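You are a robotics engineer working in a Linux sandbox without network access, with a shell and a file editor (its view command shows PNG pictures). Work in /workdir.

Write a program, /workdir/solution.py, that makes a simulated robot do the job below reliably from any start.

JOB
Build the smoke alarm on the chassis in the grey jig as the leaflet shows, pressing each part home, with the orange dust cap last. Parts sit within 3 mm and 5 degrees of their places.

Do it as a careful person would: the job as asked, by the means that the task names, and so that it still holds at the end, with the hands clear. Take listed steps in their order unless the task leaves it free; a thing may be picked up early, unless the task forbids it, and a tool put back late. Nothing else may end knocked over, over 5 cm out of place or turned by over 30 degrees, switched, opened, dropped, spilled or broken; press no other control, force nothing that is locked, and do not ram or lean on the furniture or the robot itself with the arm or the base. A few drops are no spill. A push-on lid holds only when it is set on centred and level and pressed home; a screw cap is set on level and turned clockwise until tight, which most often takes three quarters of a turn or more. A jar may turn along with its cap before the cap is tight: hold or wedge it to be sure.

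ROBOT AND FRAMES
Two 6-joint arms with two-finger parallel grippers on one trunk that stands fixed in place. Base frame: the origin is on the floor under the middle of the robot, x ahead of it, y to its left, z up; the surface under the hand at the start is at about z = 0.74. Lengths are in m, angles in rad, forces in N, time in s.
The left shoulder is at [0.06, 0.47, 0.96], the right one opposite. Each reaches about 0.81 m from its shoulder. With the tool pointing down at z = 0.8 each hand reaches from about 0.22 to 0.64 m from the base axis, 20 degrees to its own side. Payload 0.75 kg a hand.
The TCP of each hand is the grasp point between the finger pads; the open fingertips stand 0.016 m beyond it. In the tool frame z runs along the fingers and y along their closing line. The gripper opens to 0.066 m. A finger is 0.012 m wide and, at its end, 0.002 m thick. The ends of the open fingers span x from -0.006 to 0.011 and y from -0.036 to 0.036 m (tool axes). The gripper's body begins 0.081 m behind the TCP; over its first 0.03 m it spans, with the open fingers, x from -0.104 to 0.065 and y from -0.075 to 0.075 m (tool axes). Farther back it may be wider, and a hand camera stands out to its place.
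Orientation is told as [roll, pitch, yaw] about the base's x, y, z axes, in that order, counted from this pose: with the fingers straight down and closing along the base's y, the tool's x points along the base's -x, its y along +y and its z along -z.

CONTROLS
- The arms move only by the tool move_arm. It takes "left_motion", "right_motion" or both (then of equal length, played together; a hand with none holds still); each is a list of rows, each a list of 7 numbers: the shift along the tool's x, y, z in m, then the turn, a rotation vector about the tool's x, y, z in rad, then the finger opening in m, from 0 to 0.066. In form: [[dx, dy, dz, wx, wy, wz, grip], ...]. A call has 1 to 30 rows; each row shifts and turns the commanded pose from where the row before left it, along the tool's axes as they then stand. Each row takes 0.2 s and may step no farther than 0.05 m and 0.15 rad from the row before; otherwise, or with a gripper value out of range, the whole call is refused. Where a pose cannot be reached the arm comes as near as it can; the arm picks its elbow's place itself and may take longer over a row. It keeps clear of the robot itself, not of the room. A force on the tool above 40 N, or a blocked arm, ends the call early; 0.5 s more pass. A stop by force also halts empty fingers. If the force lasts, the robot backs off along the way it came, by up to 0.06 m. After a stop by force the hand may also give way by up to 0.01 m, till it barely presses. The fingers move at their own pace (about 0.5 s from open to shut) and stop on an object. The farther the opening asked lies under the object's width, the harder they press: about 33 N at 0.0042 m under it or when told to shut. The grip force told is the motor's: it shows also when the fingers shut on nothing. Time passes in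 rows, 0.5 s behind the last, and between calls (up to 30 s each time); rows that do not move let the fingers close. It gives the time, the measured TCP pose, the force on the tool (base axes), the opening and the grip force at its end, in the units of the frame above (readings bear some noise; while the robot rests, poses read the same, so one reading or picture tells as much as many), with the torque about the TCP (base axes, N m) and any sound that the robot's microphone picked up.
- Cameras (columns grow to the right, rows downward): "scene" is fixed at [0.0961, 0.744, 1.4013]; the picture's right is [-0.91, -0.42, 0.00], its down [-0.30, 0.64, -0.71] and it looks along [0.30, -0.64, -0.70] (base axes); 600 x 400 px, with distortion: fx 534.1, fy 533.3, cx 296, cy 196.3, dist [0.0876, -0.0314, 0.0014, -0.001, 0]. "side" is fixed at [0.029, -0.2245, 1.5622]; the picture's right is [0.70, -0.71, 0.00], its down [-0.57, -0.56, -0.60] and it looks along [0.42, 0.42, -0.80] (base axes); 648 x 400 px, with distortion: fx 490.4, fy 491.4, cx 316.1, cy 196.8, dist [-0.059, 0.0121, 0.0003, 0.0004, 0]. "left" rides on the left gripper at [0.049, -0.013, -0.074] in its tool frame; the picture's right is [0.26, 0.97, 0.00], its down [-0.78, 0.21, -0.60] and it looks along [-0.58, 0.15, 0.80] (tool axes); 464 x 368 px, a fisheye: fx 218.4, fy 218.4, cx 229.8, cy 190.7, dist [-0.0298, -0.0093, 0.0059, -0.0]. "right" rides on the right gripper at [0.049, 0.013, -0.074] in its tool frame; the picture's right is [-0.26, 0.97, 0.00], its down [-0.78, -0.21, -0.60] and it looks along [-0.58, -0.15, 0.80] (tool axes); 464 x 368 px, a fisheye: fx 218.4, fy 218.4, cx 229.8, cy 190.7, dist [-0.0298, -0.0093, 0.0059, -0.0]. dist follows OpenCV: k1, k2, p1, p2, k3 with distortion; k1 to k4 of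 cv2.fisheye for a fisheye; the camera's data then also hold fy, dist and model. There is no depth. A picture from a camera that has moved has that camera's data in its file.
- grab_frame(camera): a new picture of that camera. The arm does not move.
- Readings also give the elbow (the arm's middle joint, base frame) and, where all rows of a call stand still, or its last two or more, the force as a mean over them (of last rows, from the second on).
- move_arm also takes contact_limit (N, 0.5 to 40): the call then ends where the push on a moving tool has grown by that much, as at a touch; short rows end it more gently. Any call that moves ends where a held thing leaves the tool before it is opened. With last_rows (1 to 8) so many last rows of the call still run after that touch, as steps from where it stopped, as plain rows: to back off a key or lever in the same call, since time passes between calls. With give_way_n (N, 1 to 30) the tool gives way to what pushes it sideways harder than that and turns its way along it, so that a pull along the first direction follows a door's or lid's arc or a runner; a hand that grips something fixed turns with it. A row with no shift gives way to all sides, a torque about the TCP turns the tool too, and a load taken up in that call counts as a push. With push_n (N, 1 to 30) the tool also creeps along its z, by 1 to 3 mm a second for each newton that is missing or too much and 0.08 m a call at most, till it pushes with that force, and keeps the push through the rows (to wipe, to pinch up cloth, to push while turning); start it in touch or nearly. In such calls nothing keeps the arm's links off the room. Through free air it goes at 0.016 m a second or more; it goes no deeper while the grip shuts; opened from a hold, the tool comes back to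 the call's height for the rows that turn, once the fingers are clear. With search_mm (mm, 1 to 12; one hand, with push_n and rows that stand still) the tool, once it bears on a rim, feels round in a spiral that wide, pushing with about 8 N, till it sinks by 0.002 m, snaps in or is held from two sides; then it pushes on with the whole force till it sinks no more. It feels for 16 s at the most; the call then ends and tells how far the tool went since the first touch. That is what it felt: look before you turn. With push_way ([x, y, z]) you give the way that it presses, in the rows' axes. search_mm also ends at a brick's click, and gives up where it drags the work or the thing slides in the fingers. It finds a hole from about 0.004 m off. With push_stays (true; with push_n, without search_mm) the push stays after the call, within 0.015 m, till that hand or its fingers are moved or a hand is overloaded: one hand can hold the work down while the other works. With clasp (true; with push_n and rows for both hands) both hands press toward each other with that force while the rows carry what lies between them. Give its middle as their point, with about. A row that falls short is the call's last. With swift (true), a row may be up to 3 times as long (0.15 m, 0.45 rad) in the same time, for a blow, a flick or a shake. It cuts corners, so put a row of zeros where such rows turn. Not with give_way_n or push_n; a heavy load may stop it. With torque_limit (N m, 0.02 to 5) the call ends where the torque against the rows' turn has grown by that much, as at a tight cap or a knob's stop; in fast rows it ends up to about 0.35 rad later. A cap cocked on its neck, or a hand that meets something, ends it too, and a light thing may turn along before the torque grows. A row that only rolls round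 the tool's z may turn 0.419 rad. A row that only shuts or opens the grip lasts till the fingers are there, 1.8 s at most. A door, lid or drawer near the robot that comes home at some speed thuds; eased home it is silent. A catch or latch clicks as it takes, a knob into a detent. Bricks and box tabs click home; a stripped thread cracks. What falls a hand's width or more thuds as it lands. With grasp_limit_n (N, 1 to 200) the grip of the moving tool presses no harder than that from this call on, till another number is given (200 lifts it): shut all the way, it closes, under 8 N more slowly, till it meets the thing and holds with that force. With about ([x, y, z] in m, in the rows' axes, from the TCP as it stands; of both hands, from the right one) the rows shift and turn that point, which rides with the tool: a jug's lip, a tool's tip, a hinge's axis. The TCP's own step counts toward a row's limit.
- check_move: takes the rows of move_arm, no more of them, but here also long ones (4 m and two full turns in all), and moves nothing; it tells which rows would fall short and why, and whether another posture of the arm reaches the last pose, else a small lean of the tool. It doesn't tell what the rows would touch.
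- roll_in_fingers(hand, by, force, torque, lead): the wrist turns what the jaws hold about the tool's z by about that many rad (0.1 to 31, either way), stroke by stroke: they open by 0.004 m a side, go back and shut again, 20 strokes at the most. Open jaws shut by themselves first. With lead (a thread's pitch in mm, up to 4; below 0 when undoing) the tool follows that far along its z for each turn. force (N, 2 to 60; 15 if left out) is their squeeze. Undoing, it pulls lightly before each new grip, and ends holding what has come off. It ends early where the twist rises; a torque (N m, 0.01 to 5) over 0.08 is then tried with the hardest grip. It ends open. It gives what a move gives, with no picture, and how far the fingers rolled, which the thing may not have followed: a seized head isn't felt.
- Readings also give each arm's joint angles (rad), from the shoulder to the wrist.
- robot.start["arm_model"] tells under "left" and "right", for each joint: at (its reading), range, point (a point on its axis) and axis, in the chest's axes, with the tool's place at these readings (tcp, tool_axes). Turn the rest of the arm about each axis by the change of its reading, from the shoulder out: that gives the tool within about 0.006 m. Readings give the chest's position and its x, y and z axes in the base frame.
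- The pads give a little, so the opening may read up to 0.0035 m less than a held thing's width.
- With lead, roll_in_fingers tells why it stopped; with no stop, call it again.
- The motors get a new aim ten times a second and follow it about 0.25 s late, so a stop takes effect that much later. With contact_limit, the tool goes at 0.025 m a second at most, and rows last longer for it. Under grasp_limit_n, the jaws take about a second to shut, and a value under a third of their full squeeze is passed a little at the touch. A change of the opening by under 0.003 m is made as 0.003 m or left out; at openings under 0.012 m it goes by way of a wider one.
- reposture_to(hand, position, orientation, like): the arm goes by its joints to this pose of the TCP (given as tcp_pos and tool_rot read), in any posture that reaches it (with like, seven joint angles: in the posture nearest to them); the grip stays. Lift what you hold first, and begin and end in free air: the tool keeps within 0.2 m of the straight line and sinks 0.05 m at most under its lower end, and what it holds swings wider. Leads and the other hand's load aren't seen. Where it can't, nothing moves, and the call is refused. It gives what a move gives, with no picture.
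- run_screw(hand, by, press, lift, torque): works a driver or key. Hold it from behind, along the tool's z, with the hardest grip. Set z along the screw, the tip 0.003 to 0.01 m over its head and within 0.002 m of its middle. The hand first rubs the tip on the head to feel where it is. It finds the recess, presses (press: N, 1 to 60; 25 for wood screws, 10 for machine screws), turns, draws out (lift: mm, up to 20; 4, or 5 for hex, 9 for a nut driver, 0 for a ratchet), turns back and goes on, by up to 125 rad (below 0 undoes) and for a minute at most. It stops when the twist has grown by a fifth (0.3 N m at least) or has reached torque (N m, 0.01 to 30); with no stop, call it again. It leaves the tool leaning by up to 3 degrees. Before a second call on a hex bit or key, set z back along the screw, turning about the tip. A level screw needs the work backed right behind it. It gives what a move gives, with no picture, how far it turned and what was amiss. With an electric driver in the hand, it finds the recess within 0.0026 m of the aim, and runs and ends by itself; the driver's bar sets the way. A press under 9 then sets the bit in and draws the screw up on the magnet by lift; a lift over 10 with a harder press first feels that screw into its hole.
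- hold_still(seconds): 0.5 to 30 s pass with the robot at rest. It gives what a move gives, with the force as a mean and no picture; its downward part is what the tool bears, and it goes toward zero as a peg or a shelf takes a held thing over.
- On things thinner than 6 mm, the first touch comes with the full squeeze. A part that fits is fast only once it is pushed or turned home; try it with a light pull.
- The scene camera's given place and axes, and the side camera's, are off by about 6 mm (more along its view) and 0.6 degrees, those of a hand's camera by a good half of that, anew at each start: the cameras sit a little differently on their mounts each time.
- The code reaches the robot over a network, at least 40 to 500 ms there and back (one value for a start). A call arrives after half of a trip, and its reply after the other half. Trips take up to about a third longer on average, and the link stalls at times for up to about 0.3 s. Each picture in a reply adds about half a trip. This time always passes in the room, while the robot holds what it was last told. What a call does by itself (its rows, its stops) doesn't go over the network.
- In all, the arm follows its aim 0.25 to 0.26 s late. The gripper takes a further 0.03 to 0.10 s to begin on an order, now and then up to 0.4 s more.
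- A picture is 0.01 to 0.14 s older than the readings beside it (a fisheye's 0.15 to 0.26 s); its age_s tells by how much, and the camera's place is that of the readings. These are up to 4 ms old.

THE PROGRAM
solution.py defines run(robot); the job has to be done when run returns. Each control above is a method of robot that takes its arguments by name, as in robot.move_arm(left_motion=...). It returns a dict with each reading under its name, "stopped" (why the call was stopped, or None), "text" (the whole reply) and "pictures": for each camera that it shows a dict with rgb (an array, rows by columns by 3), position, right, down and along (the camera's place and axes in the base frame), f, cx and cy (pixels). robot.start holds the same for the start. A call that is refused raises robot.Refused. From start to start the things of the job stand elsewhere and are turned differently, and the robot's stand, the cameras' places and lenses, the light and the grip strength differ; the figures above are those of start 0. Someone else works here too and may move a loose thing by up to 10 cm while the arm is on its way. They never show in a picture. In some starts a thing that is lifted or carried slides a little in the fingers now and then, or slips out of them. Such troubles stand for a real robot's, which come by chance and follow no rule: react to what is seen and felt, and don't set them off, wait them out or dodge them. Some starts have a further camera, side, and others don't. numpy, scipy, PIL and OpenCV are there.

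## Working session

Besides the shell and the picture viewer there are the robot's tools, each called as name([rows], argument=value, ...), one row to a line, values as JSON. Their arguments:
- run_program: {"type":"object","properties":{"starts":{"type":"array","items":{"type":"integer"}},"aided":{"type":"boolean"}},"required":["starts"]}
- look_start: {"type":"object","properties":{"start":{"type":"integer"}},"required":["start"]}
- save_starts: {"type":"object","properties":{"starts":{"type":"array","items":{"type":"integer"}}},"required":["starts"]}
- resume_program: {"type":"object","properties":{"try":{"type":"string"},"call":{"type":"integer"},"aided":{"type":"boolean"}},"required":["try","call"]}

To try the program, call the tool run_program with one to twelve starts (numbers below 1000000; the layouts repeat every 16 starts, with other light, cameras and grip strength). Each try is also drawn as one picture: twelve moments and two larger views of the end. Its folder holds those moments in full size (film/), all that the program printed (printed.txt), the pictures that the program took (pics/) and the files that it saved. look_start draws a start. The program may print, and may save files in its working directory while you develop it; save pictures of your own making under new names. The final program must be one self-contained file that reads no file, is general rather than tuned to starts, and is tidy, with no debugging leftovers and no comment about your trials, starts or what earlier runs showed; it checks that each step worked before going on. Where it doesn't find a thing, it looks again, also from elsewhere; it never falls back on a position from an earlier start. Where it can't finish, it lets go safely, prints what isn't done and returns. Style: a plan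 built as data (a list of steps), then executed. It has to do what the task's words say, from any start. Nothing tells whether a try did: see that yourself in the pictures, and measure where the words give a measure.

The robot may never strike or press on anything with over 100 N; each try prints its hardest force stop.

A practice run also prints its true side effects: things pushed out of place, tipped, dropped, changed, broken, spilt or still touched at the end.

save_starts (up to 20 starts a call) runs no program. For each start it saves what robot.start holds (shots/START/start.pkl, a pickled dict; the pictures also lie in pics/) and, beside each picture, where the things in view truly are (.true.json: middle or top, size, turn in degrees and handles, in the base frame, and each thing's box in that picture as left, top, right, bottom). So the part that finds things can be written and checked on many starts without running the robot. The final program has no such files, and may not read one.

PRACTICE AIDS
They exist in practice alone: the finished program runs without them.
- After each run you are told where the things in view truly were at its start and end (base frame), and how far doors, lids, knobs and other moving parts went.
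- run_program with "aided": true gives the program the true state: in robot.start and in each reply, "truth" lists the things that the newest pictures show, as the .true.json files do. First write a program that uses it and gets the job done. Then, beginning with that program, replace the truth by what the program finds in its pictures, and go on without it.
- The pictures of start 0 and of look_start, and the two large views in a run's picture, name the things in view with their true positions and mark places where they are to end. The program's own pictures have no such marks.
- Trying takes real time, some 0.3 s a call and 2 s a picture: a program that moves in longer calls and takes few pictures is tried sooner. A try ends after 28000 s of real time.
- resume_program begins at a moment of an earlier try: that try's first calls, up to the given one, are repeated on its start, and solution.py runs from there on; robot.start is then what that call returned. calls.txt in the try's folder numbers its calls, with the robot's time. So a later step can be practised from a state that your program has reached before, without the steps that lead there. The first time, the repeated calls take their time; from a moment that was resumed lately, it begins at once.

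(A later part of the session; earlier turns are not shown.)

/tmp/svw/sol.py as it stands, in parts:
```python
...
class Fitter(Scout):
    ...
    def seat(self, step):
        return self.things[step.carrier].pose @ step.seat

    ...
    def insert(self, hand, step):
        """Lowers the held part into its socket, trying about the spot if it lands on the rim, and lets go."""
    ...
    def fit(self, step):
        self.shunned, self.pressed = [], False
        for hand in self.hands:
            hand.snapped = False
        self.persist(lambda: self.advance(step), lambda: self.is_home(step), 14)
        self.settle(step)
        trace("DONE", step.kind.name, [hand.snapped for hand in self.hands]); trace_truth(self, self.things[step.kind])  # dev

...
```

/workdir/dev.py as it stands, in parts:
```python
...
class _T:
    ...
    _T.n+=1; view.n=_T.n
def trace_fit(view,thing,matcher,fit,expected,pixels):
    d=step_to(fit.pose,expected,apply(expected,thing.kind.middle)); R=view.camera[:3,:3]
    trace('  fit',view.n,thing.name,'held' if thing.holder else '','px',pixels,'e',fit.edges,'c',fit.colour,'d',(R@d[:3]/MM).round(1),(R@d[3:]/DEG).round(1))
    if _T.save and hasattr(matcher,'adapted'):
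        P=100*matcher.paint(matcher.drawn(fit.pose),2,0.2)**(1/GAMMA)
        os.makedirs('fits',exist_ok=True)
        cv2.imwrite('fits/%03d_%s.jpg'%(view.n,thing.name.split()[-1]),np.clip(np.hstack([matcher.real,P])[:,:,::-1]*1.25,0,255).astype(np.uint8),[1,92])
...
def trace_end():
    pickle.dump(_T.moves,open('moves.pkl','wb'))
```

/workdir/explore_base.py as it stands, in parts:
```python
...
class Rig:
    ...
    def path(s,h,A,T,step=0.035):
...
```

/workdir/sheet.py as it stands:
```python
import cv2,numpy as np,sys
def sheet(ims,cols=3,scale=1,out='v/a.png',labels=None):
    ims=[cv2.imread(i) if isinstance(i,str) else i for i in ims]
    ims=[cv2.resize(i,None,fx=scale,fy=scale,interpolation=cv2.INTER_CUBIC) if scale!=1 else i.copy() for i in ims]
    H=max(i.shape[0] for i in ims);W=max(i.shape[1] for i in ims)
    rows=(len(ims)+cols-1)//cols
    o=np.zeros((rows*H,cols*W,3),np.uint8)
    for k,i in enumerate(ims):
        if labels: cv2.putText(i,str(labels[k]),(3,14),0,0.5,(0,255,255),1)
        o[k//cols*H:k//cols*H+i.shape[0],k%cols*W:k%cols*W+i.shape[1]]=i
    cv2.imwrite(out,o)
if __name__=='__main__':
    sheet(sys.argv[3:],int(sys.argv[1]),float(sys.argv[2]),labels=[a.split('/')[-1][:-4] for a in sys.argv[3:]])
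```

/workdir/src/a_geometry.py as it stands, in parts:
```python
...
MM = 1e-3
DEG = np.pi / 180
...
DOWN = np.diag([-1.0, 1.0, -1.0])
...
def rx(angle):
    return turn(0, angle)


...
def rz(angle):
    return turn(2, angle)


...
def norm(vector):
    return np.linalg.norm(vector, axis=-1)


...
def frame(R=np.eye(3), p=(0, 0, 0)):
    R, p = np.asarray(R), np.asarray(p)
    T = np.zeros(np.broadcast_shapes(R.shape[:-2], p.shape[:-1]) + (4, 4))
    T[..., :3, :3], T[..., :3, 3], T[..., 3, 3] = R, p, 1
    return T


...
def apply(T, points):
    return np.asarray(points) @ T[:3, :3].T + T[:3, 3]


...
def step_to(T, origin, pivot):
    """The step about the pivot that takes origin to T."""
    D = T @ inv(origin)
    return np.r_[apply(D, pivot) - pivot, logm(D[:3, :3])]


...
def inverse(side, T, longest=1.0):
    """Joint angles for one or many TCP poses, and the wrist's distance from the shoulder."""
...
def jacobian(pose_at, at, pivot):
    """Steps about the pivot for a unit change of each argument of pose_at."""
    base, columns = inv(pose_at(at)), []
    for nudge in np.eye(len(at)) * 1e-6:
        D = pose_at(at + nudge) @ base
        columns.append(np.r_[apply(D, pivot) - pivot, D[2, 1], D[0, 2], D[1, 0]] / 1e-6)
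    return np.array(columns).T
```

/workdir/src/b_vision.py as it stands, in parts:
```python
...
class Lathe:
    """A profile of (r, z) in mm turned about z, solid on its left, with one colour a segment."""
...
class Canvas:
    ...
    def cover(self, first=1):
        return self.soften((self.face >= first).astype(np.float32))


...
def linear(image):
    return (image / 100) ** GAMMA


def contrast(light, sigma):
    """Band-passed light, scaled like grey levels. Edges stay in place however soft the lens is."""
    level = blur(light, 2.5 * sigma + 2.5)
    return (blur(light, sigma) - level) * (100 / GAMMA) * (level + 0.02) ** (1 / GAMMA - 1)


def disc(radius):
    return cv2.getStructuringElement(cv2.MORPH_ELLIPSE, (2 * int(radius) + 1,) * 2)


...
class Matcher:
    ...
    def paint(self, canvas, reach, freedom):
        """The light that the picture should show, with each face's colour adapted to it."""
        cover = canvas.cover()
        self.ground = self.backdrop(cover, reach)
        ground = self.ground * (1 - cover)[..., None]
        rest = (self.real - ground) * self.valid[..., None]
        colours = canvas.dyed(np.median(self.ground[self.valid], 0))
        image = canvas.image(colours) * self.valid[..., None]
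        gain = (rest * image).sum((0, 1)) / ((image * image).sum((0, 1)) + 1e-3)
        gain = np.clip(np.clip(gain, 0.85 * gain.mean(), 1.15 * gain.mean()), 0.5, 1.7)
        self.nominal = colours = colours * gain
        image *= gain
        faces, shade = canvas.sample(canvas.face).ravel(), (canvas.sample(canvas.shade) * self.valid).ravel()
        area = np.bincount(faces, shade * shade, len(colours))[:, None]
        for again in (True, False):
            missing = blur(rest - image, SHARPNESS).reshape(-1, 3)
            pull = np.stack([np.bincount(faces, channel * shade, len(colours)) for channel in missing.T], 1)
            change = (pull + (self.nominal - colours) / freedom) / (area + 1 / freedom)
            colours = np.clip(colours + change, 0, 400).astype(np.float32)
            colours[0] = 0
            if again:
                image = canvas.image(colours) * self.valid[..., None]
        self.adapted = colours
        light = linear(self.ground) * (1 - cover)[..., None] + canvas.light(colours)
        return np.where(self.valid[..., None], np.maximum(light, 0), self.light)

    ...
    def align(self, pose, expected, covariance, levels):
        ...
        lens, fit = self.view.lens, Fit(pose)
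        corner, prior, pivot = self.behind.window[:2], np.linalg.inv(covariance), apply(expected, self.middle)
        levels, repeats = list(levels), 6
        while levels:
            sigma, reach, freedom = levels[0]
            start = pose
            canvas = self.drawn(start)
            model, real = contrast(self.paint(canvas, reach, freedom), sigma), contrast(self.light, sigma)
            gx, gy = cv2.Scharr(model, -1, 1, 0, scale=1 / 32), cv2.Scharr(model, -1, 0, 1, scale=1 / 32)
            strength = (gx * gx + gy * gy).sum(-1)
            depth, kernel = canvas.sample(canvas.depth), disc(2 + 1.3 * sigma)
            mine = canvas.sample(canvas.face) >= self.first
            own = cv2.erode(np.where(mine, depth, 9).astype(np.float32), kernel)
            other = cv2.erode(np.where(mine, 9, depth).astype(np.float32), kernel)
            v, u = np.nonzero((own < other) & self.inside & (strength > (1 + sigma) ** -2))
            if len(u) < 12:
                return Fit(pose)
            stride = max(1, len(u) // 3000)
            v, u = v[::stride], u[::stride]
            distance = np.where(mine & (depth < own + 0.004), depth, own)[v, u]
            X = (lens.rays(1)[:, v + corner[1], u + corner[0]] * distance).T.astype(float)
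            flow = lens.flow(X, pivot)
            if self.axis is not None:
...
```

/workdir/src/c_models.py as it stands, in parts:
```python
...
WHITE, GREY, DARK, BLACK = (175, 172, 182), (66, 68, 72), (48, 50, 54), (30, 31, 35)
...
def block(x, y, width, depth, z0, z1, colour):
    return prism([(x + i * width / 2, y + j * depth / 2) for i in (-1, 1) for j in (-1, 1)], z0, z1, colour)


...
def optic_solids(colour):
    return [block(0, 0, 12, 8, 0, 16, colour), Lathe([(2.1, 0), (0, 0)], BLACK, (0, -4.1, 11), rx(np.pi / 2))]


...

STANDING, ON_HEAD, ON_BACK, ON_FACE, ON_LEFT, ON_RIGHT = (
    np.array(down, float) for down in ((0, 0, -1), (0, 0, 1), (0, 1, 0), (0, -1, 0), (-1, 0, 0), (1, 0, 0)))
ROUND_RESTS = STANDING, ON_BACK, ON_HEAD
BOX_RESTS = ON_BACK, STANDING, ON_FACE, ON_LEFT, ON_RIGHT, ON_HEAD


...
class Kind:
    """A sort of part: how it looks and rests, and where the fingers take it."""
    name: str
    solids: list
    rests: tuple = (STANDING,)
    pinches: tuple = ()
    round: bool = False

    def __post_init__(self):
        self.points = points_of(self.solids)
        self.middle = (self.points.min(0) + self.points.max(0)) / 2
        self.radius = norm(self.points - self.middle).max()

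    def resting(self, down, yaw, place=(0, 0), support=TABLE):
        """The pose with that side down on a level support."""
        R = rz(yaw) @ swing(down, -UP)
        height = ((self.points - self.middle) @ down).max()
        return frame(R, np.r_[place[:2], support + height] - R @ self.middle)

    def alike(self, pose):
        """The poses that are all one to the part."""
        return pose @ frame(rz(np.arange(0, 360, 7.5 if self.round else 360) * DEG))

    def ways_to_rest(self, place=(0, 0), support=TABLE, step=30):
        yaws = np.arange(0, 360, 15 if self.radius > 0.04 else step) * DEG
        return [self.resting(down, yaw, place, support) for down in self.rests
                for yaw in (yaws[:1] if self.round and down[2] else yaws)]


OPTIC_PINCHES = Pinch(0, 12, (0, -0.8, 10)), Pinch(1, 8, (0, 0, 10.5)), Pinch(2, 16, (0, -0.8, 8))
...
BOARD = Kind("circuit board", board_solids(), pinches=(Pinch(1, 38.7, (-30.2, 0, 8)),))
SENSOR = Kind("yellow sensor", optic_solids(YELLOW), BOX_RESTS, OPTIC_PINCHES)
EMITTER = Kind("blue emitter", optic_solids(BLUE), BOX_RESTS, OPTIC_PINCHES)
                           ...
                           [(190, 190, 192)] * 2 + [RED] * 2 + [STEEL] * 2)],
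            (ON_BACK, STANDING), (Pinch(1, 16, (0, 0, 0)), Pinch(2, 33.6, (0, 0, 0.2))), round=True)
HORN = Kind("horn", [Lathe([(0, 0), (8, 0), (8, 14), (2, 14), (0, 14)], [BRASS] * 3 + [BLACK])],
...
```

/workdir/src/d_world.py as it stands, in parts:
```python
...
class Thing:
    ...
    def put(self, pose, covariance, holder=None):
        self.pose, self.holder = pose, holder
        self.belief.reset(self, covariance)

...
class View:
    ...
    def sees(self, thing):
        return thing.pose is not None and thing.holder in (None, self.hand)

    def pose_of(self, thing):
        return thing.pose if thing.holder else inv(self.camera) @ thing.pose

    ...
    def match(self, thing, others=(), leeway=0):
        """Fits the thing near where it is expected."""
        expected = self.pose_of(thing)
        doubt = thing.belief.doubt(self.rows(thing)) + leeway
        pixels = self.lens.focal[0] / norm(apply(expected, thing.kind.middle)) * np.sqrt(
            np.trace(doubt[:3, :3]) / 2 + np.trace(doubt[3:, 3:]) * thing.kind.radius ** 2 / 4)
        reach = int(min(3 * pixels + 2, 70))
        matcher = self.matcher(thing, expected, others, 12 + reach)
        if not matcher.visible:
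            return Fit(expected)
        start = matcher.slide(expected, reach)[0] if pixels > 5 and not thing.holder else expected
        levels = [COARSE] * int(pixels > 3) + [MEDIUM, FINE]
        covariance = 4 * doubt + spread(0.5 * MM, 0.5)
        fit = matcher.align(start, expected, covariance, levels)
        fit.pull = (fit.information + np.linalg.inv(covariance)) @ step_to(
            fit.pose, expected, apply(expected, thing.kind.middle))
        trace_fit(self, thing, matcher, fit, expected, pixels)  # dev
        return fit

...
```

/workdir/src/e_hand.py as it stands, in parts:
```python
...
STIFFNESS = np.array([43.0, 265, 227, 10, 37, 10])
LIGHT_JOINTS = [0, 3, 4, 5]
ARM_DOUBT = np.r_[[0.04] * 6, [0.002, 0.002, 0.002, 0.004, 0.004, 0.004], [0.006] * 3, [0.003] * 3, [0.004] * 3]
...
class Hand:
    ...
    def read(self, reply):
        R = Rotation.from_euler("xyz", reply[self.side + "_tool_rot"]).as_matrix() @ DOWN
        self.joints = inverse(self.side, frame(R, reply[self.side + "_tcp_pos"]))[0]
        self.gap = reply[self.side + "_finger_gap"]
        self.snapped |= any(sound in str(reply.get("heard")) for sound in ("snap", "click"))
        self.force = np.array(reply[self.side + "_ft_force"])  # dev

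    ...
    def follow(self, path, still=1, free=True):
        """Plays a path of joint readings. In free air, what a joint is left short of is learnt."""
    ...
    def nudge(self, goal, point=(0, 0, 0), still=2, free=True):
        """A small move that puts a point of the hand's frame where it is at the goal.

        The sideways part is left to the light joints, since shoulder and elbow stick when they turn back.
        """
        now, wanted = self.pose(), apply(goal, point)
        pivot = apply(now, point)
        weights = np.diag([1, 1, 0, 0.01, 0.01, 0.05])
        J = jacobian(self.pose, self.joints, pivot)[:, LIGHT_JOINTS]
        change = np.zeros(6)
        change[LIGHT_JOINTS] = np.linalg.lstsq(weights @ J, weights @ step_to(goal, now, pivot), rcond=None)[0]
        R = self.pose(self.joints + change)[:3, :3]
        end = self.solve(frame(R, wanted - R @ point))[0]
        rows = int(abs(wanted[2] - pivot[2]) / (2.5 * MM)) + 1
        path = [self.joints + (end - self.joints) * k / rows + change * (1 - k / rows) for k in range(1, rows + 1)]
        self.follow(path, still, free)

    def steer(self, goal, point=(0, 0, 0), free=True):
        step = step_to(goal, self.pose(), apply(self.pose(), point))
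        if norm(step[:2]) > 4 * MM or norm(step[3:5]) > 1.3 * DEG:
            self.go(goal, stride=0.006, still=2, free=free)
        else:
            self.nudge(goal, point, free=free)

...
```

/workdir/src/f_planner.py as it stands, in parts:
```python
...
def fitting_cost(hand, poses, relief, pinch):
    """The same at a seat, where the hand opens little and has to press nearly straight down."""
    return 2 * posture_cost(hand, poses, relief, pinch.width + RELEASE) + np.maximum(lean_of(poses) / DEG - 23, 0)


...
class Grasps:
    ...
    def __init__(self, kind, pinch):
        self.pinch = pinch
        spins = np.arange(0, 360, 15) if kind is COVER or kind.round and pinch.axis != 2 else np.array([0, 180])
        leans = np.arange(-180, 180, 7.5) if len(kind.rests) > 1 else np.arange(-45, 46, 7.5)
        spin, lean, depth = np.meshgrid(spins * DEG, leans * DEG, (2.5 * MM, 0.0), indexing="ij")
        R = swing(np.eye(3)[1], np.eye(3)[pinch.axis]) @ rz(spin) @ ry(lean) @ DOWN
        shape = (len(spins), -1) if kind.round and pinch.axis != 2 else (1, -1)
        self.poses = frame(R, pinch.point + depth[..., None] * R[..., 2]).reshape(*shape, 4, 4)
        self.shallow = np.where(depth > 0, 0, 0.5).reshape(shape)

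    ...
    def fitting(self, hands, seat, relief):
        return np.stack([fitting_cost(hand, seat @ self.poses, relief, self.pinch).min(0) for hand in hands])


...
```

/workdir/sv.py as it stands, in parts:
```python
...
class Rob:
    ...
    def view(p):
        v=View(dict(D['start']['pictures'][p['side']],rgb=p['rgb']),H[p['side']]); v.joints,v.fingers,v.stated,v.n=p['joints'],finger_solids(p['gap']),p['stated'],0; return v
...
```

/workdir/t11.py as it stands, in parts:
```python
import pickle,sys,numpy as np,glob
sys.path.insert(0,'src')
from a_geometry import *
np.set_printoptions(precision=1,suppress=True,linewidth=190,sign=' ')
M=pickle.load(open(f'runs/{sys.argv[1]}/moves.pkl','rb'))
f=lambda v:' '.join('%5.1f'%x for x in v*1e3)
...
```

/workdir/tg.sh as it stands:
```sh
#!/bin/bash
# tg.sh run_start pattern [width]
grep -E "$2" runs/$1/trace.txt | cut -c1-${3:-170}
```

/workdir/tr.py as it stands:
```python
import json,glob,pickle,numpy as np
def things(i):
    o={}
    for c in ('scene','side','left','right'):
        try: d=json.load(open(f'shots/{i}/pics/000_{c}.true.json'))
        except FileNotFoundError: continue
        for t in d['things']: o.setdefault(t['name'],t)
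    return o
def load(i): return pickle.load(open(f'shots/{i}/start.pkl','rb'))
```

```bash
cd /workdir && ./tg.sh 013_start19 'plan|gripped|SLID|fitting cost|OFFSET|DESCEND|press|tip at|DONE|SETBACK|REPLY|RIVAL|search' 150 | head -90
```

```text
25|154|49 plan circuit board left cost 1.41 0.75 via False
28|166|50 gripped 38.2 hand in part [-30.48 -0.79 8.1] [0.55 0.64 -0.1] lean 14.59
30|168|50 fitting cost 0.63 lean 14.4
31|172|51 OFFSET [0.89 0.11 29.15] 0.6 False
32|175|51 OFFSET [-0.83 -0.61 17.44] 0.13 False
33|177|51 OFFSET [-1.41 0.16 11.91] 0.17 False
34|178|52 OFFSET [-0.22 -0.11 11.31] 0.27 False
34|178|52 DESCEND [0 0]
35|180|52 in hand SLID 2.07 [0.71 -0.28 1.94] [-0.18 0.01 -0.98] 38.2
35|180|52 OFFSET [-0.4 1.03 5.6] 4.21 False
35|186|52 press 4 [2.1 -2.6 7.4]
36|187|53 in hand SLID 2.95 [-0.9 -0.39 0.18] [-0.21 -0 -0.98] 38.2
36|187|53 OFFSET [0.23 0.86 1.94] 2.31 False
39|207|55 press 14 [2.5 -3 16.4]
39|208|55 tip at [1.2 -1.66 -1.7] False
39|211|55 REPLY heard: snap
39|211|55 press 22 [2.6 -1.4 21.7]
39|212|55 tip at [3.18 -3.08 -3.35] True
39|214|55 DONE circuit board [True False]
44|247|60 search yellow sensor 0.9 [435 27 748]
46|260|64 plan yellow sensor left cost 22.7 0.38 via [353 81 744.05]
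49|285|64 gripped 14.7 hand in part [-0.1 -0.38 10.06] [-1.11 1.73 -2.08] lean 0.39
54|305|67 plan yellow sensor left cost 15.33 2.7 via [353 81 748]
57|322|68 gripped 10.7 hand in part [-0.15 -0.75 9.51] [-0.45 -0.23 0.05] lean 37.32
62|347|69 plan yellow sensor left cost 0.09 0 via False
65|357|70 gripped 6.7 hand in part [0.14 0.16 7.95] [-0.21 -0.02 0.05] lean 0.04
67|359|70 fitting cost 0.1 lean 0.29
68|363|70 OFFSET [-3.47 2.16 18.45] 0.4 False
69|365|71 OFFSET [2.89 -3.08 14.79] 0.7 False
70|367|71 OFFSET [2.39 -0.78 8.87] 0.45 False
71|369|71 OFFSET [0.3 -0.06 6.27] 0.31 False
71|369|71 DESCEND [0 0]
72|371|72 in hand SLID 1.69 [1.06 -0.07 -2.5] [-0.03 -0 -1] 6.7
72|371|72 OFFSET [0.52 0.27 1.18] 1.97 False
72|376|72 press 10 [-4.2 3.8 13]
72|380|72 REPLY heard: snap
72|380|72 press 22 [4.2 -1.6 24.6]
73|381|73 OFFSET [0.45 0.07 -1.82] 1.95 True
73|384|73 DONE yellow sensor [True False]
75|396|76 plan blue emitter left cost 25.2 0.62 via [353 81 744.05]
78|413|76 gripped 14.7 hand in part [0.21 0.19 7.95] [0.12 -0.17 0.99] lean 7.49
83|433|78 plan blue emitter left cost 17.02 6.04 via [269 129 748]
86|450|79 gripped 10.7 hand in part [-0.86 -1.38 10.22] [-0.45 0.77 -0.58] lean 52.4
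91|472|80 plan blue emitter left cost 1.82 0.25 via False
94|483|80 gripped 10.7 hand in part [-0.32 0.22 7.35] [0.53 0.56 0.18] lean 7.66
96|485|81 fitting cost 1.56 lean 6.89
97|491|81 OFFSET [-1.85 1.78 29.36] 0.65 False
98|493|81 OFFSET [0.19 0.13 21.04] 0.31 False
99|496|82 in hand SLID 3.62 [2.18 -0.27 -3.38] [-0.18 -0.01 -0.98] 10.7
99|496|82 OFFSET [-1.73 0.72 8.93] 3.22 False
100|498|82 in hand SLID 3.22 [3 -0.55 -4.75] [-0.21 -0.02 -0.98] 10.7
100|498|82 OFFSET [-1.65 0.55 6.53] 2.6 False
101|501|83 in hand SLID 3.96 [3.84 -0.96 -5.91] [-0.3 -0.03 -0.95] 10.7
101|501|83 OFFSET [-1.26 0.44 7.25] 4.99 False
102|503|83 in hand SLID 1.63 [5.07 -1.21 -8.03] [-0.32 -0.04 -0.95] 10.7
102|503|83 OFFSET [-2.17 0.24 8.29] 1.75 False
103|506|84 OFFSET [-0.24 0.7 5.47] 0.34 False
104|507|85 OFFSET [0.03 -0.24 6.1] 0.61 False
104|507|85 DESCEND [0 0]
105|510|85 OFFSET [0.36 -2.42 5.25] 1.34 False
105|515|85 press 10 [2.7 -1 12.5]
105|518|85 press 22 [7 -3.8 21.3]
106|520|86 OFFSET [-0.58 -2.64 5.61] 4.24 False
107|522|86 in hand SLID 2.93 [6.64 -1.25 -11.06] [-0.43 -0.05 -0.9] 10.7
107|522|86 OFFSET [-4.72 -2.48 11.14] 7.91 False
108|524|87 in hand SLID 2.7 [5.96 -1.84 -10.61] [-0.39 -0.05 -0.92] 10.7
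108|524|87 OFFSET [1.39 0.54 7.6] 2.99 False
109|526|87 OFFSET [-1.96 -1.89 6.82] 0.33 False
110|528|88 in hand SLID 2.32 [7.68 -1.95 -12.48] [-0.37 -0.05 -0.93] 10.7
110|528|88 OFFSET [-3.42 -2.11 8.01] 1.15 False
111|531|88 in hand SLID 2.03 [7.28 -1.74 -13.69] [-0.31 -0.06 -0.95] 10.7
111|531|88 OFFSET [-2.45 -1.77 9.52] 3.71 False
112|533|89 in hand SLID 1.81 [8.43 -1.51 -14.88] [-0.31 -0.08 -0.95] 10.7
112|533|89 OFFSET [-3.5 -1.34 10.74] 1.08 False
113|536|90 in hand SLID 3.49 [10.25 -1.44 -18.33] [-0.25 -0.07 -0.97] 10.7
113|536|90 OFFSET [-1.67 -1.72 11.74] 4.18 False
113|536|90 DESCEND [0 0]
114|538|90 in hand SLID 4.38 [12.97 -1.44 -21.98] [-0.2 -0.08 -0.98] 10.9
114|538|90 OFFSET [-3.59 -1.91 14.49] 6.78 False
115|541|91 in hand SLID 3.97 [14.84 -1.34 -24.2] [-0.16 -0.09 -0.98] 10.9
115|541|91 OFFSET [-5 -1.83 16.32] 8.98 False
116|543|92 in hand SLID 3.04 [14.4 -1.48 -25.32] [-0.2 -0.1 -0.97] 10.9
116|543|92 OFFSET [3.02 -4.01 16.14] 2.07 False
117|546|92 OFFSET [2.62 -3.83 15.8] 1.44 False
118|548|93 OFFSET [3.04 -3.96 15.81] 1.18 False
119|550|93 OFFSET [3.4 -3.83 15.61] 1.36 False
120|553|94 OFFSET [3.77 -3.9 15.59] 1.37 False
121|555|94 in hand SLID 4.23 [14.66 -1.36 -25.66] [-0.32 -0.08 -0.94] 10.9
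121|555|94 OFFSET [2.53 -4.08 15.65] 7.53 False
121|555|94 DESCEND [0.9 0]
```

```bash
cd /workdir && python - <<'E'
import pickle
for r in ('013_start17','013_start19'):
    M=pickle.load(open(f'runs/{r}/moves.pkl','rb')); print(len(M),[ (i,m['n']) for i,m in enumerate(M) if m['held']=='yellow sensor'])
E
python - <<'E'
import tr
T=tr.things(0); T=T if isinstance(T,dict) else {t['name']:t for t in T}
for k,t in T.items(): print(k,t['size'],t.get('foot_top_z'))
E
```

```text
213 [(61, 4), (62, 20), (63, 2), (64, 3), (75, 4), (76, 32), (77, 2), (78, 3), (86, 4), (87, 20), (88, 5), (89, 1), (90, 1), (91, 1), (92, 1), (93, 1), (94, 1), (95, 2), (96, 2)]
185 [(60, 4), (61, 15), (62, 2), (63, 3), (74, 4), (75, 26), (76, 2), (77, 3), (84, 4), (85, 12), (86, 2), (87, 2), (88, 2), (89, 3), (90, 2)]
insect screen [0.038, 0.038, 0.019] [0.746, 0.765]
test plunger [0.009, 0.009, 0.032] [0.74, 0.772]
red light pipe [0.006, 0.006, 0.031] [0.746, 0.777]
small circuit board [0.082, 0.055, 0.015] [0.738, 0.784]
blue light emitter [0.012, 0.008, 0.016] [0.74, 0.748]
yellow light sensor [0.012, 0.008, 0.016] [0.74, 0.748]
lithium cell [0.016, 0.034, 0.016] [0.74, 0.756]
brass horn [0.016, 0.016, 0.014] [0.74, 0.754]
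smoke chamber [0.034, 0.034, 0.026] [0.74, 0.766]
alarm cover [0.101, 0.101, 0.049] [0.74, 0.789]
orange dust cap [0.054, 0.054, 0.021] [0.74, 0.761]
pink board rest [0.1, 0.04, 0.014] [0.74, 0.754]
alarm chassis [0.101, 0.101, 0.021] [0.748, 0.769]
pink parts holder [0.124, 0.236, 0.015] [0.74, 0.755]
red tape gun [0.307, 0.125, 0.058] [0.74, 0.798]
alarm leaflet [0.42, 0.193, 0.265] [0.74, 1.005]
```

```bash
cd /workdir && python t11.py 013_start17 86 96; python t11.py 013_start19 84 90; python - <<'E'
import glob,cv2
from sheet import sheet
F=['runs/013_start17/fits/%s.jpg'%n for n in ('042_board','067_board','100_board')]+['runs/013_start19/fits/%s.jpg'%n for n in ('068_board',)]
sheet([cv2.resize(cv2.imread(f),None,fx=2.4,fy=2.4,interpolation=cv2.INTER_CUBIC) for f in F],2,1)
E
```

```text
want 233.5 437.2 -896.0   3.8 453.7 1806.7 |cmd 234.3 458.5 -887.1   7.8 450.6 1809.3 |got 235.3 430.6 -884.0  10.0 446.8 1799.5 |want 167.2  96.6  15.5 err  -1.1   2.2   0.3 creep  -0.3   0.2   0.1
want  -1.5  17.9   7.7  -6.0 -32.9  -1.4 |cmd  -9.1  17.6   8.4 -12.2 -31.2  -7.9 |got  -1.9  26.9  -0.2  -8.5 -21.5   1.9 |want   1.6  -2.2 -12.1 err  -1.6  -0.6  -2.8 creep  -0.5   0.0  -0.1
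want  -0.1   0.8   0.2   2.3  -9.5   3.1 |cmd   0.0   5.7   0.0   7.3  -2.0  10.6 |got  -0.4   5.6  -2.2  -0.8  -3.7   9.4 |want   1.8   0.4  -0.4 err  -1.4  -0.8  -2.0 creep  -0.4   0.2  -0.3
want   0.7  -0.0  -0.0   1.2  -9.1  -1.9 |cmd   8.3   0.0   0.0   0.4  -6.2  -8.6 |got  -0.5   1.4   1.3   6.3  -7.5  -4.8 |want   2.0   0.6   0.1 err  -1.0   0.4  -1.1 creep  -0.4   0.1  -0.2
want   0.4  -2.1  -0.6  -3.4  -3.0   4.5 |cmd   0.0 -27.0 -17.3  -7.2  -0.5  10.5 |got   0.3  -1.0 -15.1  -1.6  -3.1   0.7 |want   1.2  -0.5   1.3 err   4.4   0.3   3.6 creep  -0.5   0.1  -0.3
want   0.0  -1.6  11.7  -1.3   2.0   2.1 |cmd   0.0  -1.0  16.7  -0.3   8.8   0.1 |got  -0.1  -2.1   4.9  -5.2   6.1   2.0 |want  -3.9  -0.2  -2.5 err   1.3  -0.8   2.2 creep  -0.3  -0.1   0.2
want  -0.3   3.3   1.1   4.1   0.9   0.6 |cmd   0.0  31.3  -0.5   7.8   2.7   0.0 |got   0.4   3.9   2.9   4.6  -1.1   2.6 |want  -1.1   0.7  -2.1 err  -0.3   0.5  -0.9 creep  -0.3   0.3  -0.1
want  -0.3  -0.2  -0.1  -2.3  -3.0  -1.3 |cmd   0.0   0.0   0.0  -5.7  -6.1  -8.1 |got   0.4   0.3   0.9   0.3  -2.1  -1.1 |want   0.7  -0.6   0.1 err  -0.6   0.9  -0.5 creep  -0.6  -0.1  -0.2
want  -0.5   6.2   1.8  -2.0 -11.8   1.4 |cmd   0.0   8.8   0.6  -1.1  -8.0   8.6 |got   1.2   5.1   2.3  -8.9 -10.5   3.1 |want   0.8  -0.7  -4.0 err  -0.3  -0.4   0.4 creep  -0.0  -0.3  -0.1
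want   0.0   5.2   1.3   0.0  -6.5  -0.0 |cmd   0.0   4.0   1.3   0.0  -2.7   0.0 |got   0.1   2.1   3.2  -0.6 -10.8   0.7 |want  -0.0  -0.0  -3.2 err   0.9  -0.1   1.2 creep  -0.4   0.0   0.2
[-0.8  0.9  1.   0.1  1.2  0.8]
want 297.0 242.4 -533.7   3.8 301.2 1059.6 |cmd 298.1 268.2 -523.3   6.3 296.1 1066.7 |got 295.7 237.7 -509.1   6.1 292.8 1061.6 |want  90.7 146.8  17.1 err  -4.7  -0.3  -4.4 creep   0.1  -0.1   0.3
want   1.2  22.7 -18.8  -1.6 -10.6   0.8 |cmd   1.0  23.2 -31.7  -6.6 -11.1   1.0 |got   0.8  25.8 -38.2  -3.8  -4.3   1.9 |want   4.0   0.3  -7.5 err   3.9  -0.6   3.7 creep   0.2  -0.1  -0.1
want  -0.2   3.1  19.4   4.1 -11.0  -1.1 |cmd   0.0   3.8  25.0   8.6 -11.1  -9.3 |got   0.5   4.9  11.5   6.4 -11.0  -2.2 |want  -4.0   0.7  -7.3 err   2.1   0.8   1.3 creep   0.3  -0.2   0.0
want  -1.1   3.9   1.5  -0.7   5.3   1.6 |cmd  -9.3   4.1  -0.7  -5.0   5.7   9.5 |got  -0.2   2.7   2.3  -1.3   2.9  -0.3 |want  -2.3  -0.8  -2.6 err   0.4   0.4   0.4 creep  -0.3  -0.0   0.0
want  -1.2   8.8   2.8   2.5 -10.3   2.8 |cmd  -0.9   7.4   6.0   6.0 -13.8   1.2 |got  -0.9   8.7   0.8   1.8  -7.7   7.0 |want  -0.2  -0.2  -5.7 err   0.1   0.0   0.6 creep  -0.1  -0.3  -0.3
want  -0.0   4.9   1.4   0.0  -6.3  -0.0 |cmd   0.0   5.0   0.1   0.0  -4.7   0.0 |got  -0.7   3.7  -1.4   0.1  -2.2  -0.7 |want   0.0  -0.0  -3.2 err   0.2  -0.4   1.5 creep  -0.1   0.0  -0.3
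[-0.7  1.   0.9  0.1  1.3  0.9]
```

View /workdir/v/a.png

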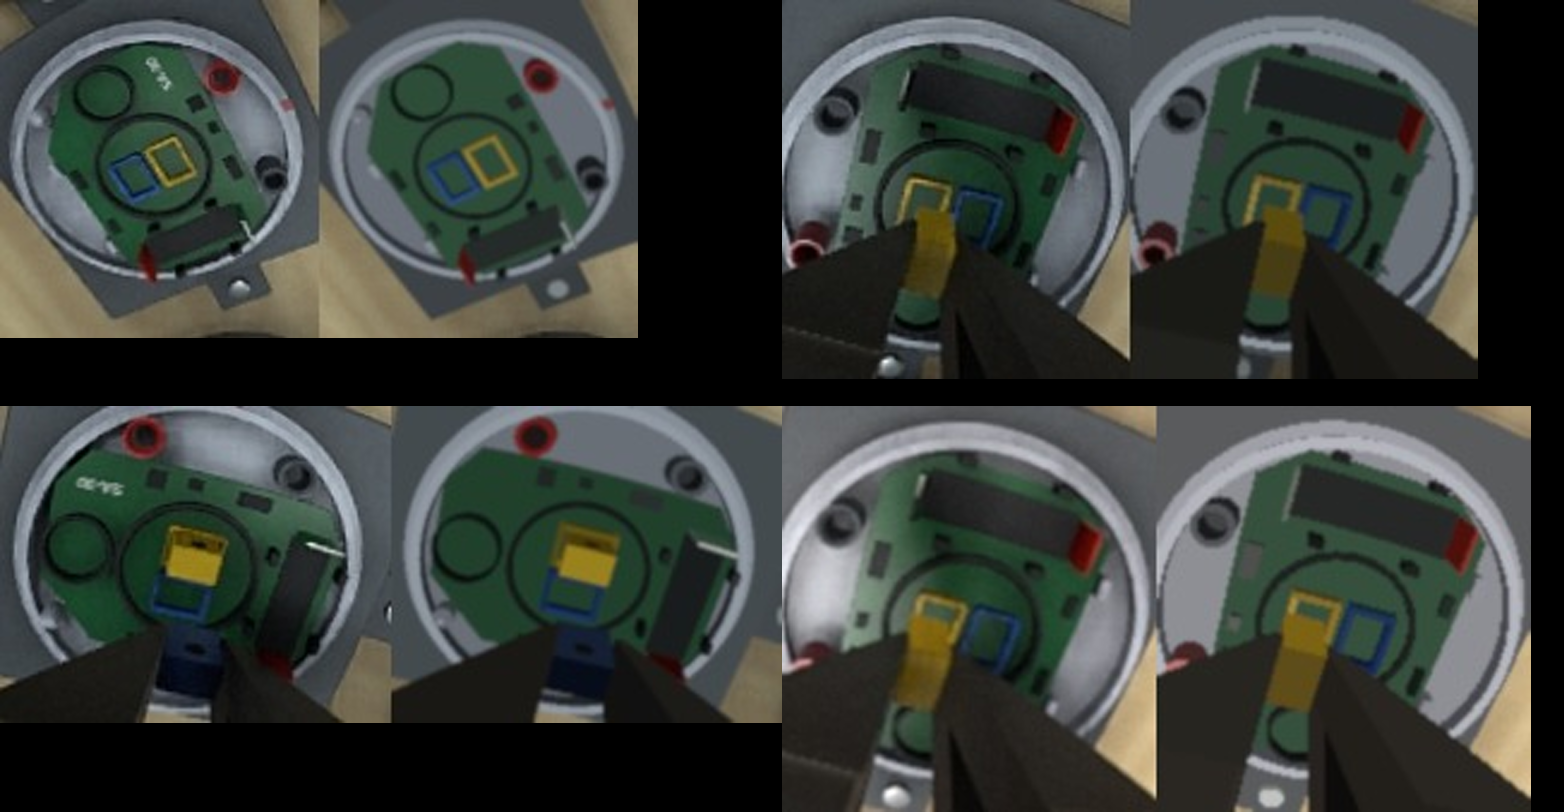

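```bash
cd /workdir && cat > t22.py <<'E'
import pickle,sys,numpy as np,glob
np.set_printoptions(precision=2,suppress=True,linewidth=190)
rows=[[] for _ in range(6)]; rev=[[] for _ in range(6)]; still=[[] for _ in range(6)]
for f in glob.glob(sys.argv[1]):
    M=pickle.load(open(f,'rb'))
    for a,m in zip(M,M[1:]):
        if a['side']!=m['side'] or not(a['free'] and m['free']) or a['stopped'] or m['stopped'] or np.abs(m['goal']-m['before']).max()>.08: continue
        long=np.linalg.norm(a['goal']-a['before'])>.15
        for j in range(6):
            want,cmd,got=(m['goal']-m['before'])[j]*1e3,(m['c1']-m['c0'])[j]*1e3,(m['after']-m['before'])[j]*1e3
            e=(a['after']-a['goal'])[j]*1e3; h=m['heading'][j]
            if h==0: still[j].append(got)
            elif h==a['heading'][j] and cmd*h>0: rows[j].append((long,want*h,cmd*h,got*h,e*h))
            elif h==-a['heading'][j]: rev[j].append((long,want*h,cmd*h,got*h,e*h))
for j in range(6):
  print('joint',j,'still',len(still[j]),np.std(still[j]).round(1))
  for nm,R in (('same',rows),('rev',rev)):
    for long in (1,0):
        A=np.array([r[1:] for r in R[j] if r[0]==long])
        if len(A)<6: continue
        X=np.c_[np.ones(len(A)),A[:,3]]; c=np.linalg.lstsq(X,A[:,2]-A[:,1],rcond=None)[0]
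        print('  ',nm,'long' if long else 'short',len(A),'got-cmd = c+a*e',c,'res %.1f'%np.std(A[:,2]-A[:,1]-X@c),'err mean %.1f sd %.1f'%((A[:,2]-A[:,0]).mean(),(A[:,2]-A[:,0]).std()),'e sd %.1f'%A[:,3].std())
E
python t22.py 'runs/01[1-3]*/moves.pkl'
```

```text
joint 0 still 46 1.2
   same long 37 got-cmd = c+a*e [1.04 0.04] res 2.0 err mean 1.0 sd 1.9 e sd 1.8
   same short 34 got-cmd = c+a*e [1.27 1.01] res 1.4 err mean -1.6 sd 2.1 e sd 1.3
   rev long 11 got-cmd = c+a*e [-8.07  0.1 ] res 1.3 err mean -0.5 sd 1.2 e sd 4.1
   rev short 19 got-cmd = c+a*e [-8.58 -0.19] res 0.9 err mean -1.1 sd 1.1 e sd 1.5
joint 1 still 12 1.4
   same long 42 got-cmd = c+a*e [-0.32 -0.29] res 4.5 err mean -0.3 sd 4.4 e sd 5.6
   same short 57 got-cmd = c+a*e [-1.08  0.03] res 4.2 err mean -1.5 sd 4.4 e sd 5.1
   rev long 11 got-cmd = c+a*e [-27.45  -1.1 ] res 4.0 err mean 0.1 sd 2.7 e sd 2.0
   rev short 33 got-cmd = c+a*e [-26.44  -0.14] res 5.2 err mean -0.7 sd 4.9 e sd 3.8
joint 2 still 45 2.6
   same long 30 got-cmd = c+a*e [-1.52 -0.22] res 5.3 err mean -0.5 sd 4.8 e sd 6.7
   same short 30 got-cmd = c+a*e [ 0.37 -0.19] res 4.4 err mean 1.2 sd 4.3 e sd 6.2
   rev long 21 got-cmd = c+a*e [-13.64  -0.62] res 5.1 err mean -1.0 sd 7.8 e sd 10.0
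   rev short 18 got-cmd = c+a*e [-7.19  0.12] res 5.3 err mean 0.9 sd 5.6 e sd 5.9
joint 3 still 12 3.1
   same long 20 got-cmd = c+a*e [ 1.47 -0.23] res 2.5 err mean 1.3 sd 2.7 e sd 3.6
   same short 40 got-cmd = c+a*e [ 1.27 -0.41] res 2.6 err mean 1.2 sd 2.7 e sd 2.2
   rev long 30 got-cmd = c+a*e [-3.11 -0.07] res 3.9 err mean 1.7 sd 4.0 e sd 3.9
   rev short 48 got-cmd = c+a*e [-4.69 -0.27] res 3.3 err mean -0.5 sd 3.6 e sd 4.2
joint 4 still 4 1.2
   same long 33 got-cmd = c+a*e [ 1.19 -0.33] res 5.7 err mean 0.2 sd 6.0 e sd 6.8
   same short 69 got-cmd = c+a*e [-1.36 -0.19] res 5.6 err mean -1.7 sd 5.6 e sd 6.3
   rev long 20 got-cmd = c+a*e [-5.47 -0.41] res 7.1 err mean -1.3 sd 7.7 e sd 5.7
   rev short 27 got-cmd = c+a*e [-2.9  -0.79] res 7.6 err mean 0.6 sd 7.6 e sd 5.2
joint 5 still 15 1.9
   same long 34 got-cmd = c+a*e [-0.19 -0.39] res 5.3 err mean 1.4 sd 5.8 e sd 6.2
   same short 46 got-cmd = c+a*e [-0.54 -0.45] res 4.8 err mean 0.4 sd 4.8 e sd 4.3
   rev long 17 got-cmd = c+a*e [-8.65 -0.58] res 3.4 err mean -1.6 sd 4.5 e sd 4.7
   rev short 41 got-cmd = c+a*e [-8.62 -0.52] res 3.6 err mean -1.1 sd 3.7 e sd 5.0
```

```bash
cd /workdir && python - <<'E'
import sys,pickle,numpy as np; sys.path.insert(0,'src')
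from d_world import *
np.set_printoptions(precision=1,suppress=True,linewidth=190)
D=[];E=[]
for i in range(16):
    s=pickle.load(open(f'shots/{i}/start.pkl','rb'))
    for h in ('left','right'):
        R=Rotation.from_euler('xyz',s[h+'_tool_rot']).as_matrix()@DOWN
        q=inverse(h,frame(R,s[h+'_tcp_pos']))[0]; j=np.array(s[h+'_joint angles'])[[0,1,3,4,5,6]]
        if i<3: print(q*1e3,j*1e3)
        D.append((np.abs(q)-np.abs(j))*1e3)
print(np.mean(D,0),np.std(D,0))
print({k:v for k,v in s.items() if k not in('pictures','arm_model','text')})
E
head -30 runs/013_start17/calls.txt | cut -c1-200
```

```text
[-600.   239.2 1519.     0.4 1404.2 -595.9] [ 600.  239. 1518.    0. 1407.  595.]
[ 931.   404.7 1182.3   -0.  1574.6  925.9] [ 930.  405. 1182.    0. 1576.  925.]
[-721.9  198.2 1542.3   -1.4 1423.9 -719.5] [ 723.  197. 1543.    2. 1422.  719.]
[1055.2  269.5 1237.4    0.7 1653.5 1050.2] [1054.  271. 1236.    2. 1655. 1049.]
[-983.2  644.1  959.4    0.1 1563.3 -978.1] [ 983.  644.  960.    2. 1564.  976.]
[ 540.8  135.  1427.1   -0.6 1601.9  537.7] [ 541.  136. 1426.    0. 1602.  536.]
[ 0.1 -0.1  0.8 -0.1 -0.9  1.2] [0.7 0.9 1.3 1.  1.3 0.8]
{'stopped': None, 'time_s': 0.0, 'left_tcp_pos': [0.3644, 0.2043, 0.9983], 'left_tool_rot': [0.013, 0.016, -0.002], 'left_ft_force': [0.6, 0.1, -0.5], 'left_wrist_torque': [-0.02, -0.03, 0.0], 'left_finger_gap': 0.066, 'left_finger_force': 0.1, 'left_joint angles': [0.717, 0.178, 0.0, 1.55, 0.002, 1.435, 0.714], 'left_elbow': [0.1441, 0.397, 1.245], 'right_tcp_pos': [0.3299, -0.125, 1.0338], 'right_tool_rot': [-0.016, 0.012, 0.005], 'right_ft_force': [-0.1, -0.2, -0.4], 'right_wrist_torque': [0.01, -0.03, 0.01], 'right_finger_gap': 0.066, 'right_finger_force': 0.1, 'right_joint angles': [0.908, 0.288, 0.0, 1.272, 0.0, 1.602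, 0.901], 'right_elbow': [0.1481, -0.3581, 1.2311], 'chest position': [0.0, -0.0, 0.9601], 'chest axes': [[1.0, 0.0, 0.0], [0.0, 1.0, 0.0], [0.0, 0.0, 1.0]]}
1 3.5 s move_arm
2 4.7 s move_arm
3 4.8 s grab_frame
4 7.2 s move_arm
5 7.3 s grab_frame
6 9.0 s move_arm
7 9.1 s grab_frame
8 12.9 s move_arm
9 14.3 s move_arm
10 14.6 s grab_frame
11 16.8 s move_arm
12 16.9 s grab_frame
13 18.5 s move_arm
14 18.6 s grab_frame
15 21.1 s move_arm
16 21.2 s grab_frame
17 24.5 s move_arm
18 24.6 s grab_frame
19 27.6 s move_arm
20 27.7 s grab_frame
21 30.4 s move_arm
22 30.5 s grab_frame
23 33.8 s move_arm
24 35.9 s move_arm
25 36.0 s grab_frame
26 39.4 s move_arm
27 39.5 s grab_frame
28 42.2 s move_arm
29 42.3 s grab_frame
30 45.0 s move_arm
```

```bash
cd /workdir && cp -r src /tmp/src_013 && python - <<'E'
import re
def sub(f,a,b,n=1):
    s=open(f).read(); assert s.count(a)>=1,(f,a); open(f,'w').write(s.replace(a,b) if n==0 else s.replace(a,b,n))
f='src/c_models.py'
sub(f,"""    return [block(0, 0, 12, 8, 0, 16, colour), Lathe([(2.1, 0), (0, 0)], BLACK, (0, -4.1, 11), rx(np.pi / 2))]""",
"""    return [block(0, 0, 12, 8, 0, 16, colour),
            Lathe([(0, -4.1), (2.1, -4.1), (2.1, 4.1), (0, 4.1)], (18, 18, 20), (0, 0, 11), rx(np.pi / 2))]""")
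sub(f,"""STANDING, ON_HEAD, ON_BACK, ON_FACE, ON_LEFT, ON_RIGHT = (
    np.array(down, float) for down in ((0, 0, -1), (0, 0, 1), (0, 1, 0), (0, -1, 0), (-1, 0, 0), (1, 0, 0)))
ROUND_RESTS = STANDING, ON_BACK, ON_HEAD
BOX_RESTS = ON_BACK, STANDING, ON_FACE, ON_LEFT, ON_RIGHT, ON_HEAD
""","""ON_SIDE, ON_BACK, ON_HEAD = np.eye(3)
STANDING = -ON_HEAD
ROUND_RESTS = STANDING, ON_BACK, ON_HEAD
BOX_RESTS = ON_BACK, STANDING, ON_SIDE, ON_HEAD
ROUND = 48
""")
sub(f,"""    round: bool = False

    def __post_init__(self):
""","""    symmetry: int = 1

    def __post_init__(self):
        self.round = self.symmetry == ROUND
""")
sub(f,"rz(np.arange(0, 360, 7.5 if self.round else 360) * DEG)","rz(np.arange(0, 360, 360 / self.symmetry) * DEG)")
sub(f,"round=True","ROUND",0)
sub(f,"BOX_RESTS, OPTIC_PINCHES)","BOX_RESTS, OPTIC_PINCHES, 2)",0)
f='src/d_world.py'
sub(f,"""        self.pose, self.holder = pose, holder
""","""        if self.kind.symmetry == 2 and not holder:
            pose = min(self.kind.alike(pose), key=lambda twin: twin[2, 0] + twin[2, 1])
        self.pose, self.holder = pose, holder
""")
sub(f,"trace_fit(self, thing, matcher, fit, expected, pixels)","trace_fit(self, thing, matcher, fit, expected, pixels, others, doubt)")
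f='src/f_planner.py'
sub(f,"""        return np.stack([fitting_cost(hand, seat @ self.poses, relief, self.pinch).min(0) for hand in hands])""",
"""        poses = (seat[None] if self.kind.round else self.kind.alike(seat))[:, None, None] @ self.poses
        return np.stack([fitting_cost(hand, poses, relief, self.pinch).min((0, 1)) for hand in hands])""")
sub(f,"        self.pinch = pinch\n        spins","        self.kind, self.pinch = kind, pinch\n        spins")
f='src/b_vision.py'
sub(f,"""            gx, gy = cv2.Scharr(model, -1, 1, 0, scale=1 / 32), cv2.Scharr(model, -1, 0, 1, scale=1 / 32)
            strength = (gx * gx + gy * gy).sum(-1)
""","""            gx, gy, strength = slopes(model)
            foreign = slopes(contrast(self.lit(self.behind), sigma))[2] * (1 - canvas.cover(self.first)) ** 2
""")
sub(f,"(strength > (1 + sigma) ** -2))","(strength > (1 + sigma) ** -2 + 4 * foreign))")
sub(f,"""        light = linear(self.ground) * (1 - cover)[..., None] + canvas.light(colours)
        return np.where""","""        return self.lit(canvas)

    def lit(self, canvas):
        light = linear(self.ground) * (1 - canvas.cover())[..., None] + canvas.light(self.adapted)
        return np.where""")
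sub(f,"""def disc(radius):""","""def slopes(image):
    gx, gy = cv2.Scharr(image, -1, 1, 0, scale=1 / 32), cv2.Scharr(image, -1, 0, 1, scale=1 / 32)
    return gx, gy, (gx * gx + gy * gy).sum(-1)


def disc(radius):""")
f='dev.py'
sub(f,"expected,pixels):\n","expected,pixels,others=(),doubt=None):\n    _T.shots.append(dict(n=view.n,name=thing.name,held=bool(thing.holder),expected=expected,doubt=doubt,pose=fit.pose,camera=view.camera,gap=view.hand.gap,side=view.hand.side,fingers=view.hand.fingers.pose,edges=fit.edges,colour=fit.colour,others=[(o.name,view.pose_of(o)) for o in others if o is not thing and view.sees(o)]))\n")
sub(f,"    pickle.dump(_T.moves,open('moves.pkl','wb'))","    pickle.dump(_T.moves,open('moves.pkl','wb')); pickle.dump(_T.shots,open('fits.pkl','wb'))")
f='src/e_hand.py'
sub(f,"LIGHT_JOINTS = [0, 3, 4, 5]","FINE_JOINTS = [0, 1, 3, 4, 5]")
s=open(f).read(); a=s.index("        The sideways part is left"); b=s.index("    def steer(")
s=s[:a]+'''        The elbow stays as it is, since it jumps when it turns back.
        """
        now, wanted = self.pose(), apply(goal, point)
        pivot = apply(now, point)
        weights = np.diag([1, 1, 1, 0.01, 0.01, 0.05])
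        J = jacobian(self.pose, self.joints, pivot)[:, FINE_JOINTS]
        step, change = step_to(goal, now, pivot), np.zeros(6)
        change[FINE_JOINTS] = np.linalg.lstsq(weights @ J, weights @ step, rcond=None)[0]
        rows = int(abs(wanted[2] - pivot[2]) / (2.5 * MM)) + 1
        self.follow([self.joints + change * k / rows for k in range(1, rows + 1)], still, free)

'''+s[b:]
s=s.replace("norm(step[:2]) > 4 * MM or norm(step[3:5]) > 1.3 * DEG","norm(step[:2]) > 5 * MM or abs(step[2]) > 0.02 or norm(step[3:5]) > 1.6 * DEG")
open(f,'w').write(s)
E
grep -n "ON_FACE\|ON_LEFT\|ON_RIGHT\|LIGHT_JOINTS" src/*.py; sed -n '/def nudge/,/def arrive/p' src/e_hand.py
```

```text
    def nudge(self, goal, point=(0, 0, 0), still=2, free=True):
        """A small move that puts a point of the hand's frame where it is at the goal.

        The elbow stays as it is, since it jumps when it turns back.
        """
        now, wanted = self.pose(), apply(goal, point)
        pivot = apply(now, point)
        weights = np.diag([1, 1, 1, 0.01, 0.01, 0.05])
        J = jacobian(self.pose, self.joints, pivot)[:, FINE_JOINTS]
        step, change = step_to(goal, now, pivot), np.zeros(6)
        change[FINE_JOINTS] = np.linalg.lstsq(weights @ J, weights @ step, rcond=None)[0]
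        rows = int(abs(wanted[2] - pivot[2]) / (2.5 * MM)) + 1
        self.follow([self.joints + change * k / rows for k in range(1, rows + 1)], still, free)

    def steer(self, goal, point=(0, 0, 0), free=True):
        step = step_to(goal, self.pose(), apply(self.pose(), point))
        if norm(step[:2]) > 5 * MM or abs(step[2]) > 0.02 or norm(step[3:5]) > 1.6 * DEG:
            self.go(goal, stride=0.006, still=2, free=free)
        else:
            self.nudge(goal, point, free=free)

    def arrive(self, goal, tolerance):
```

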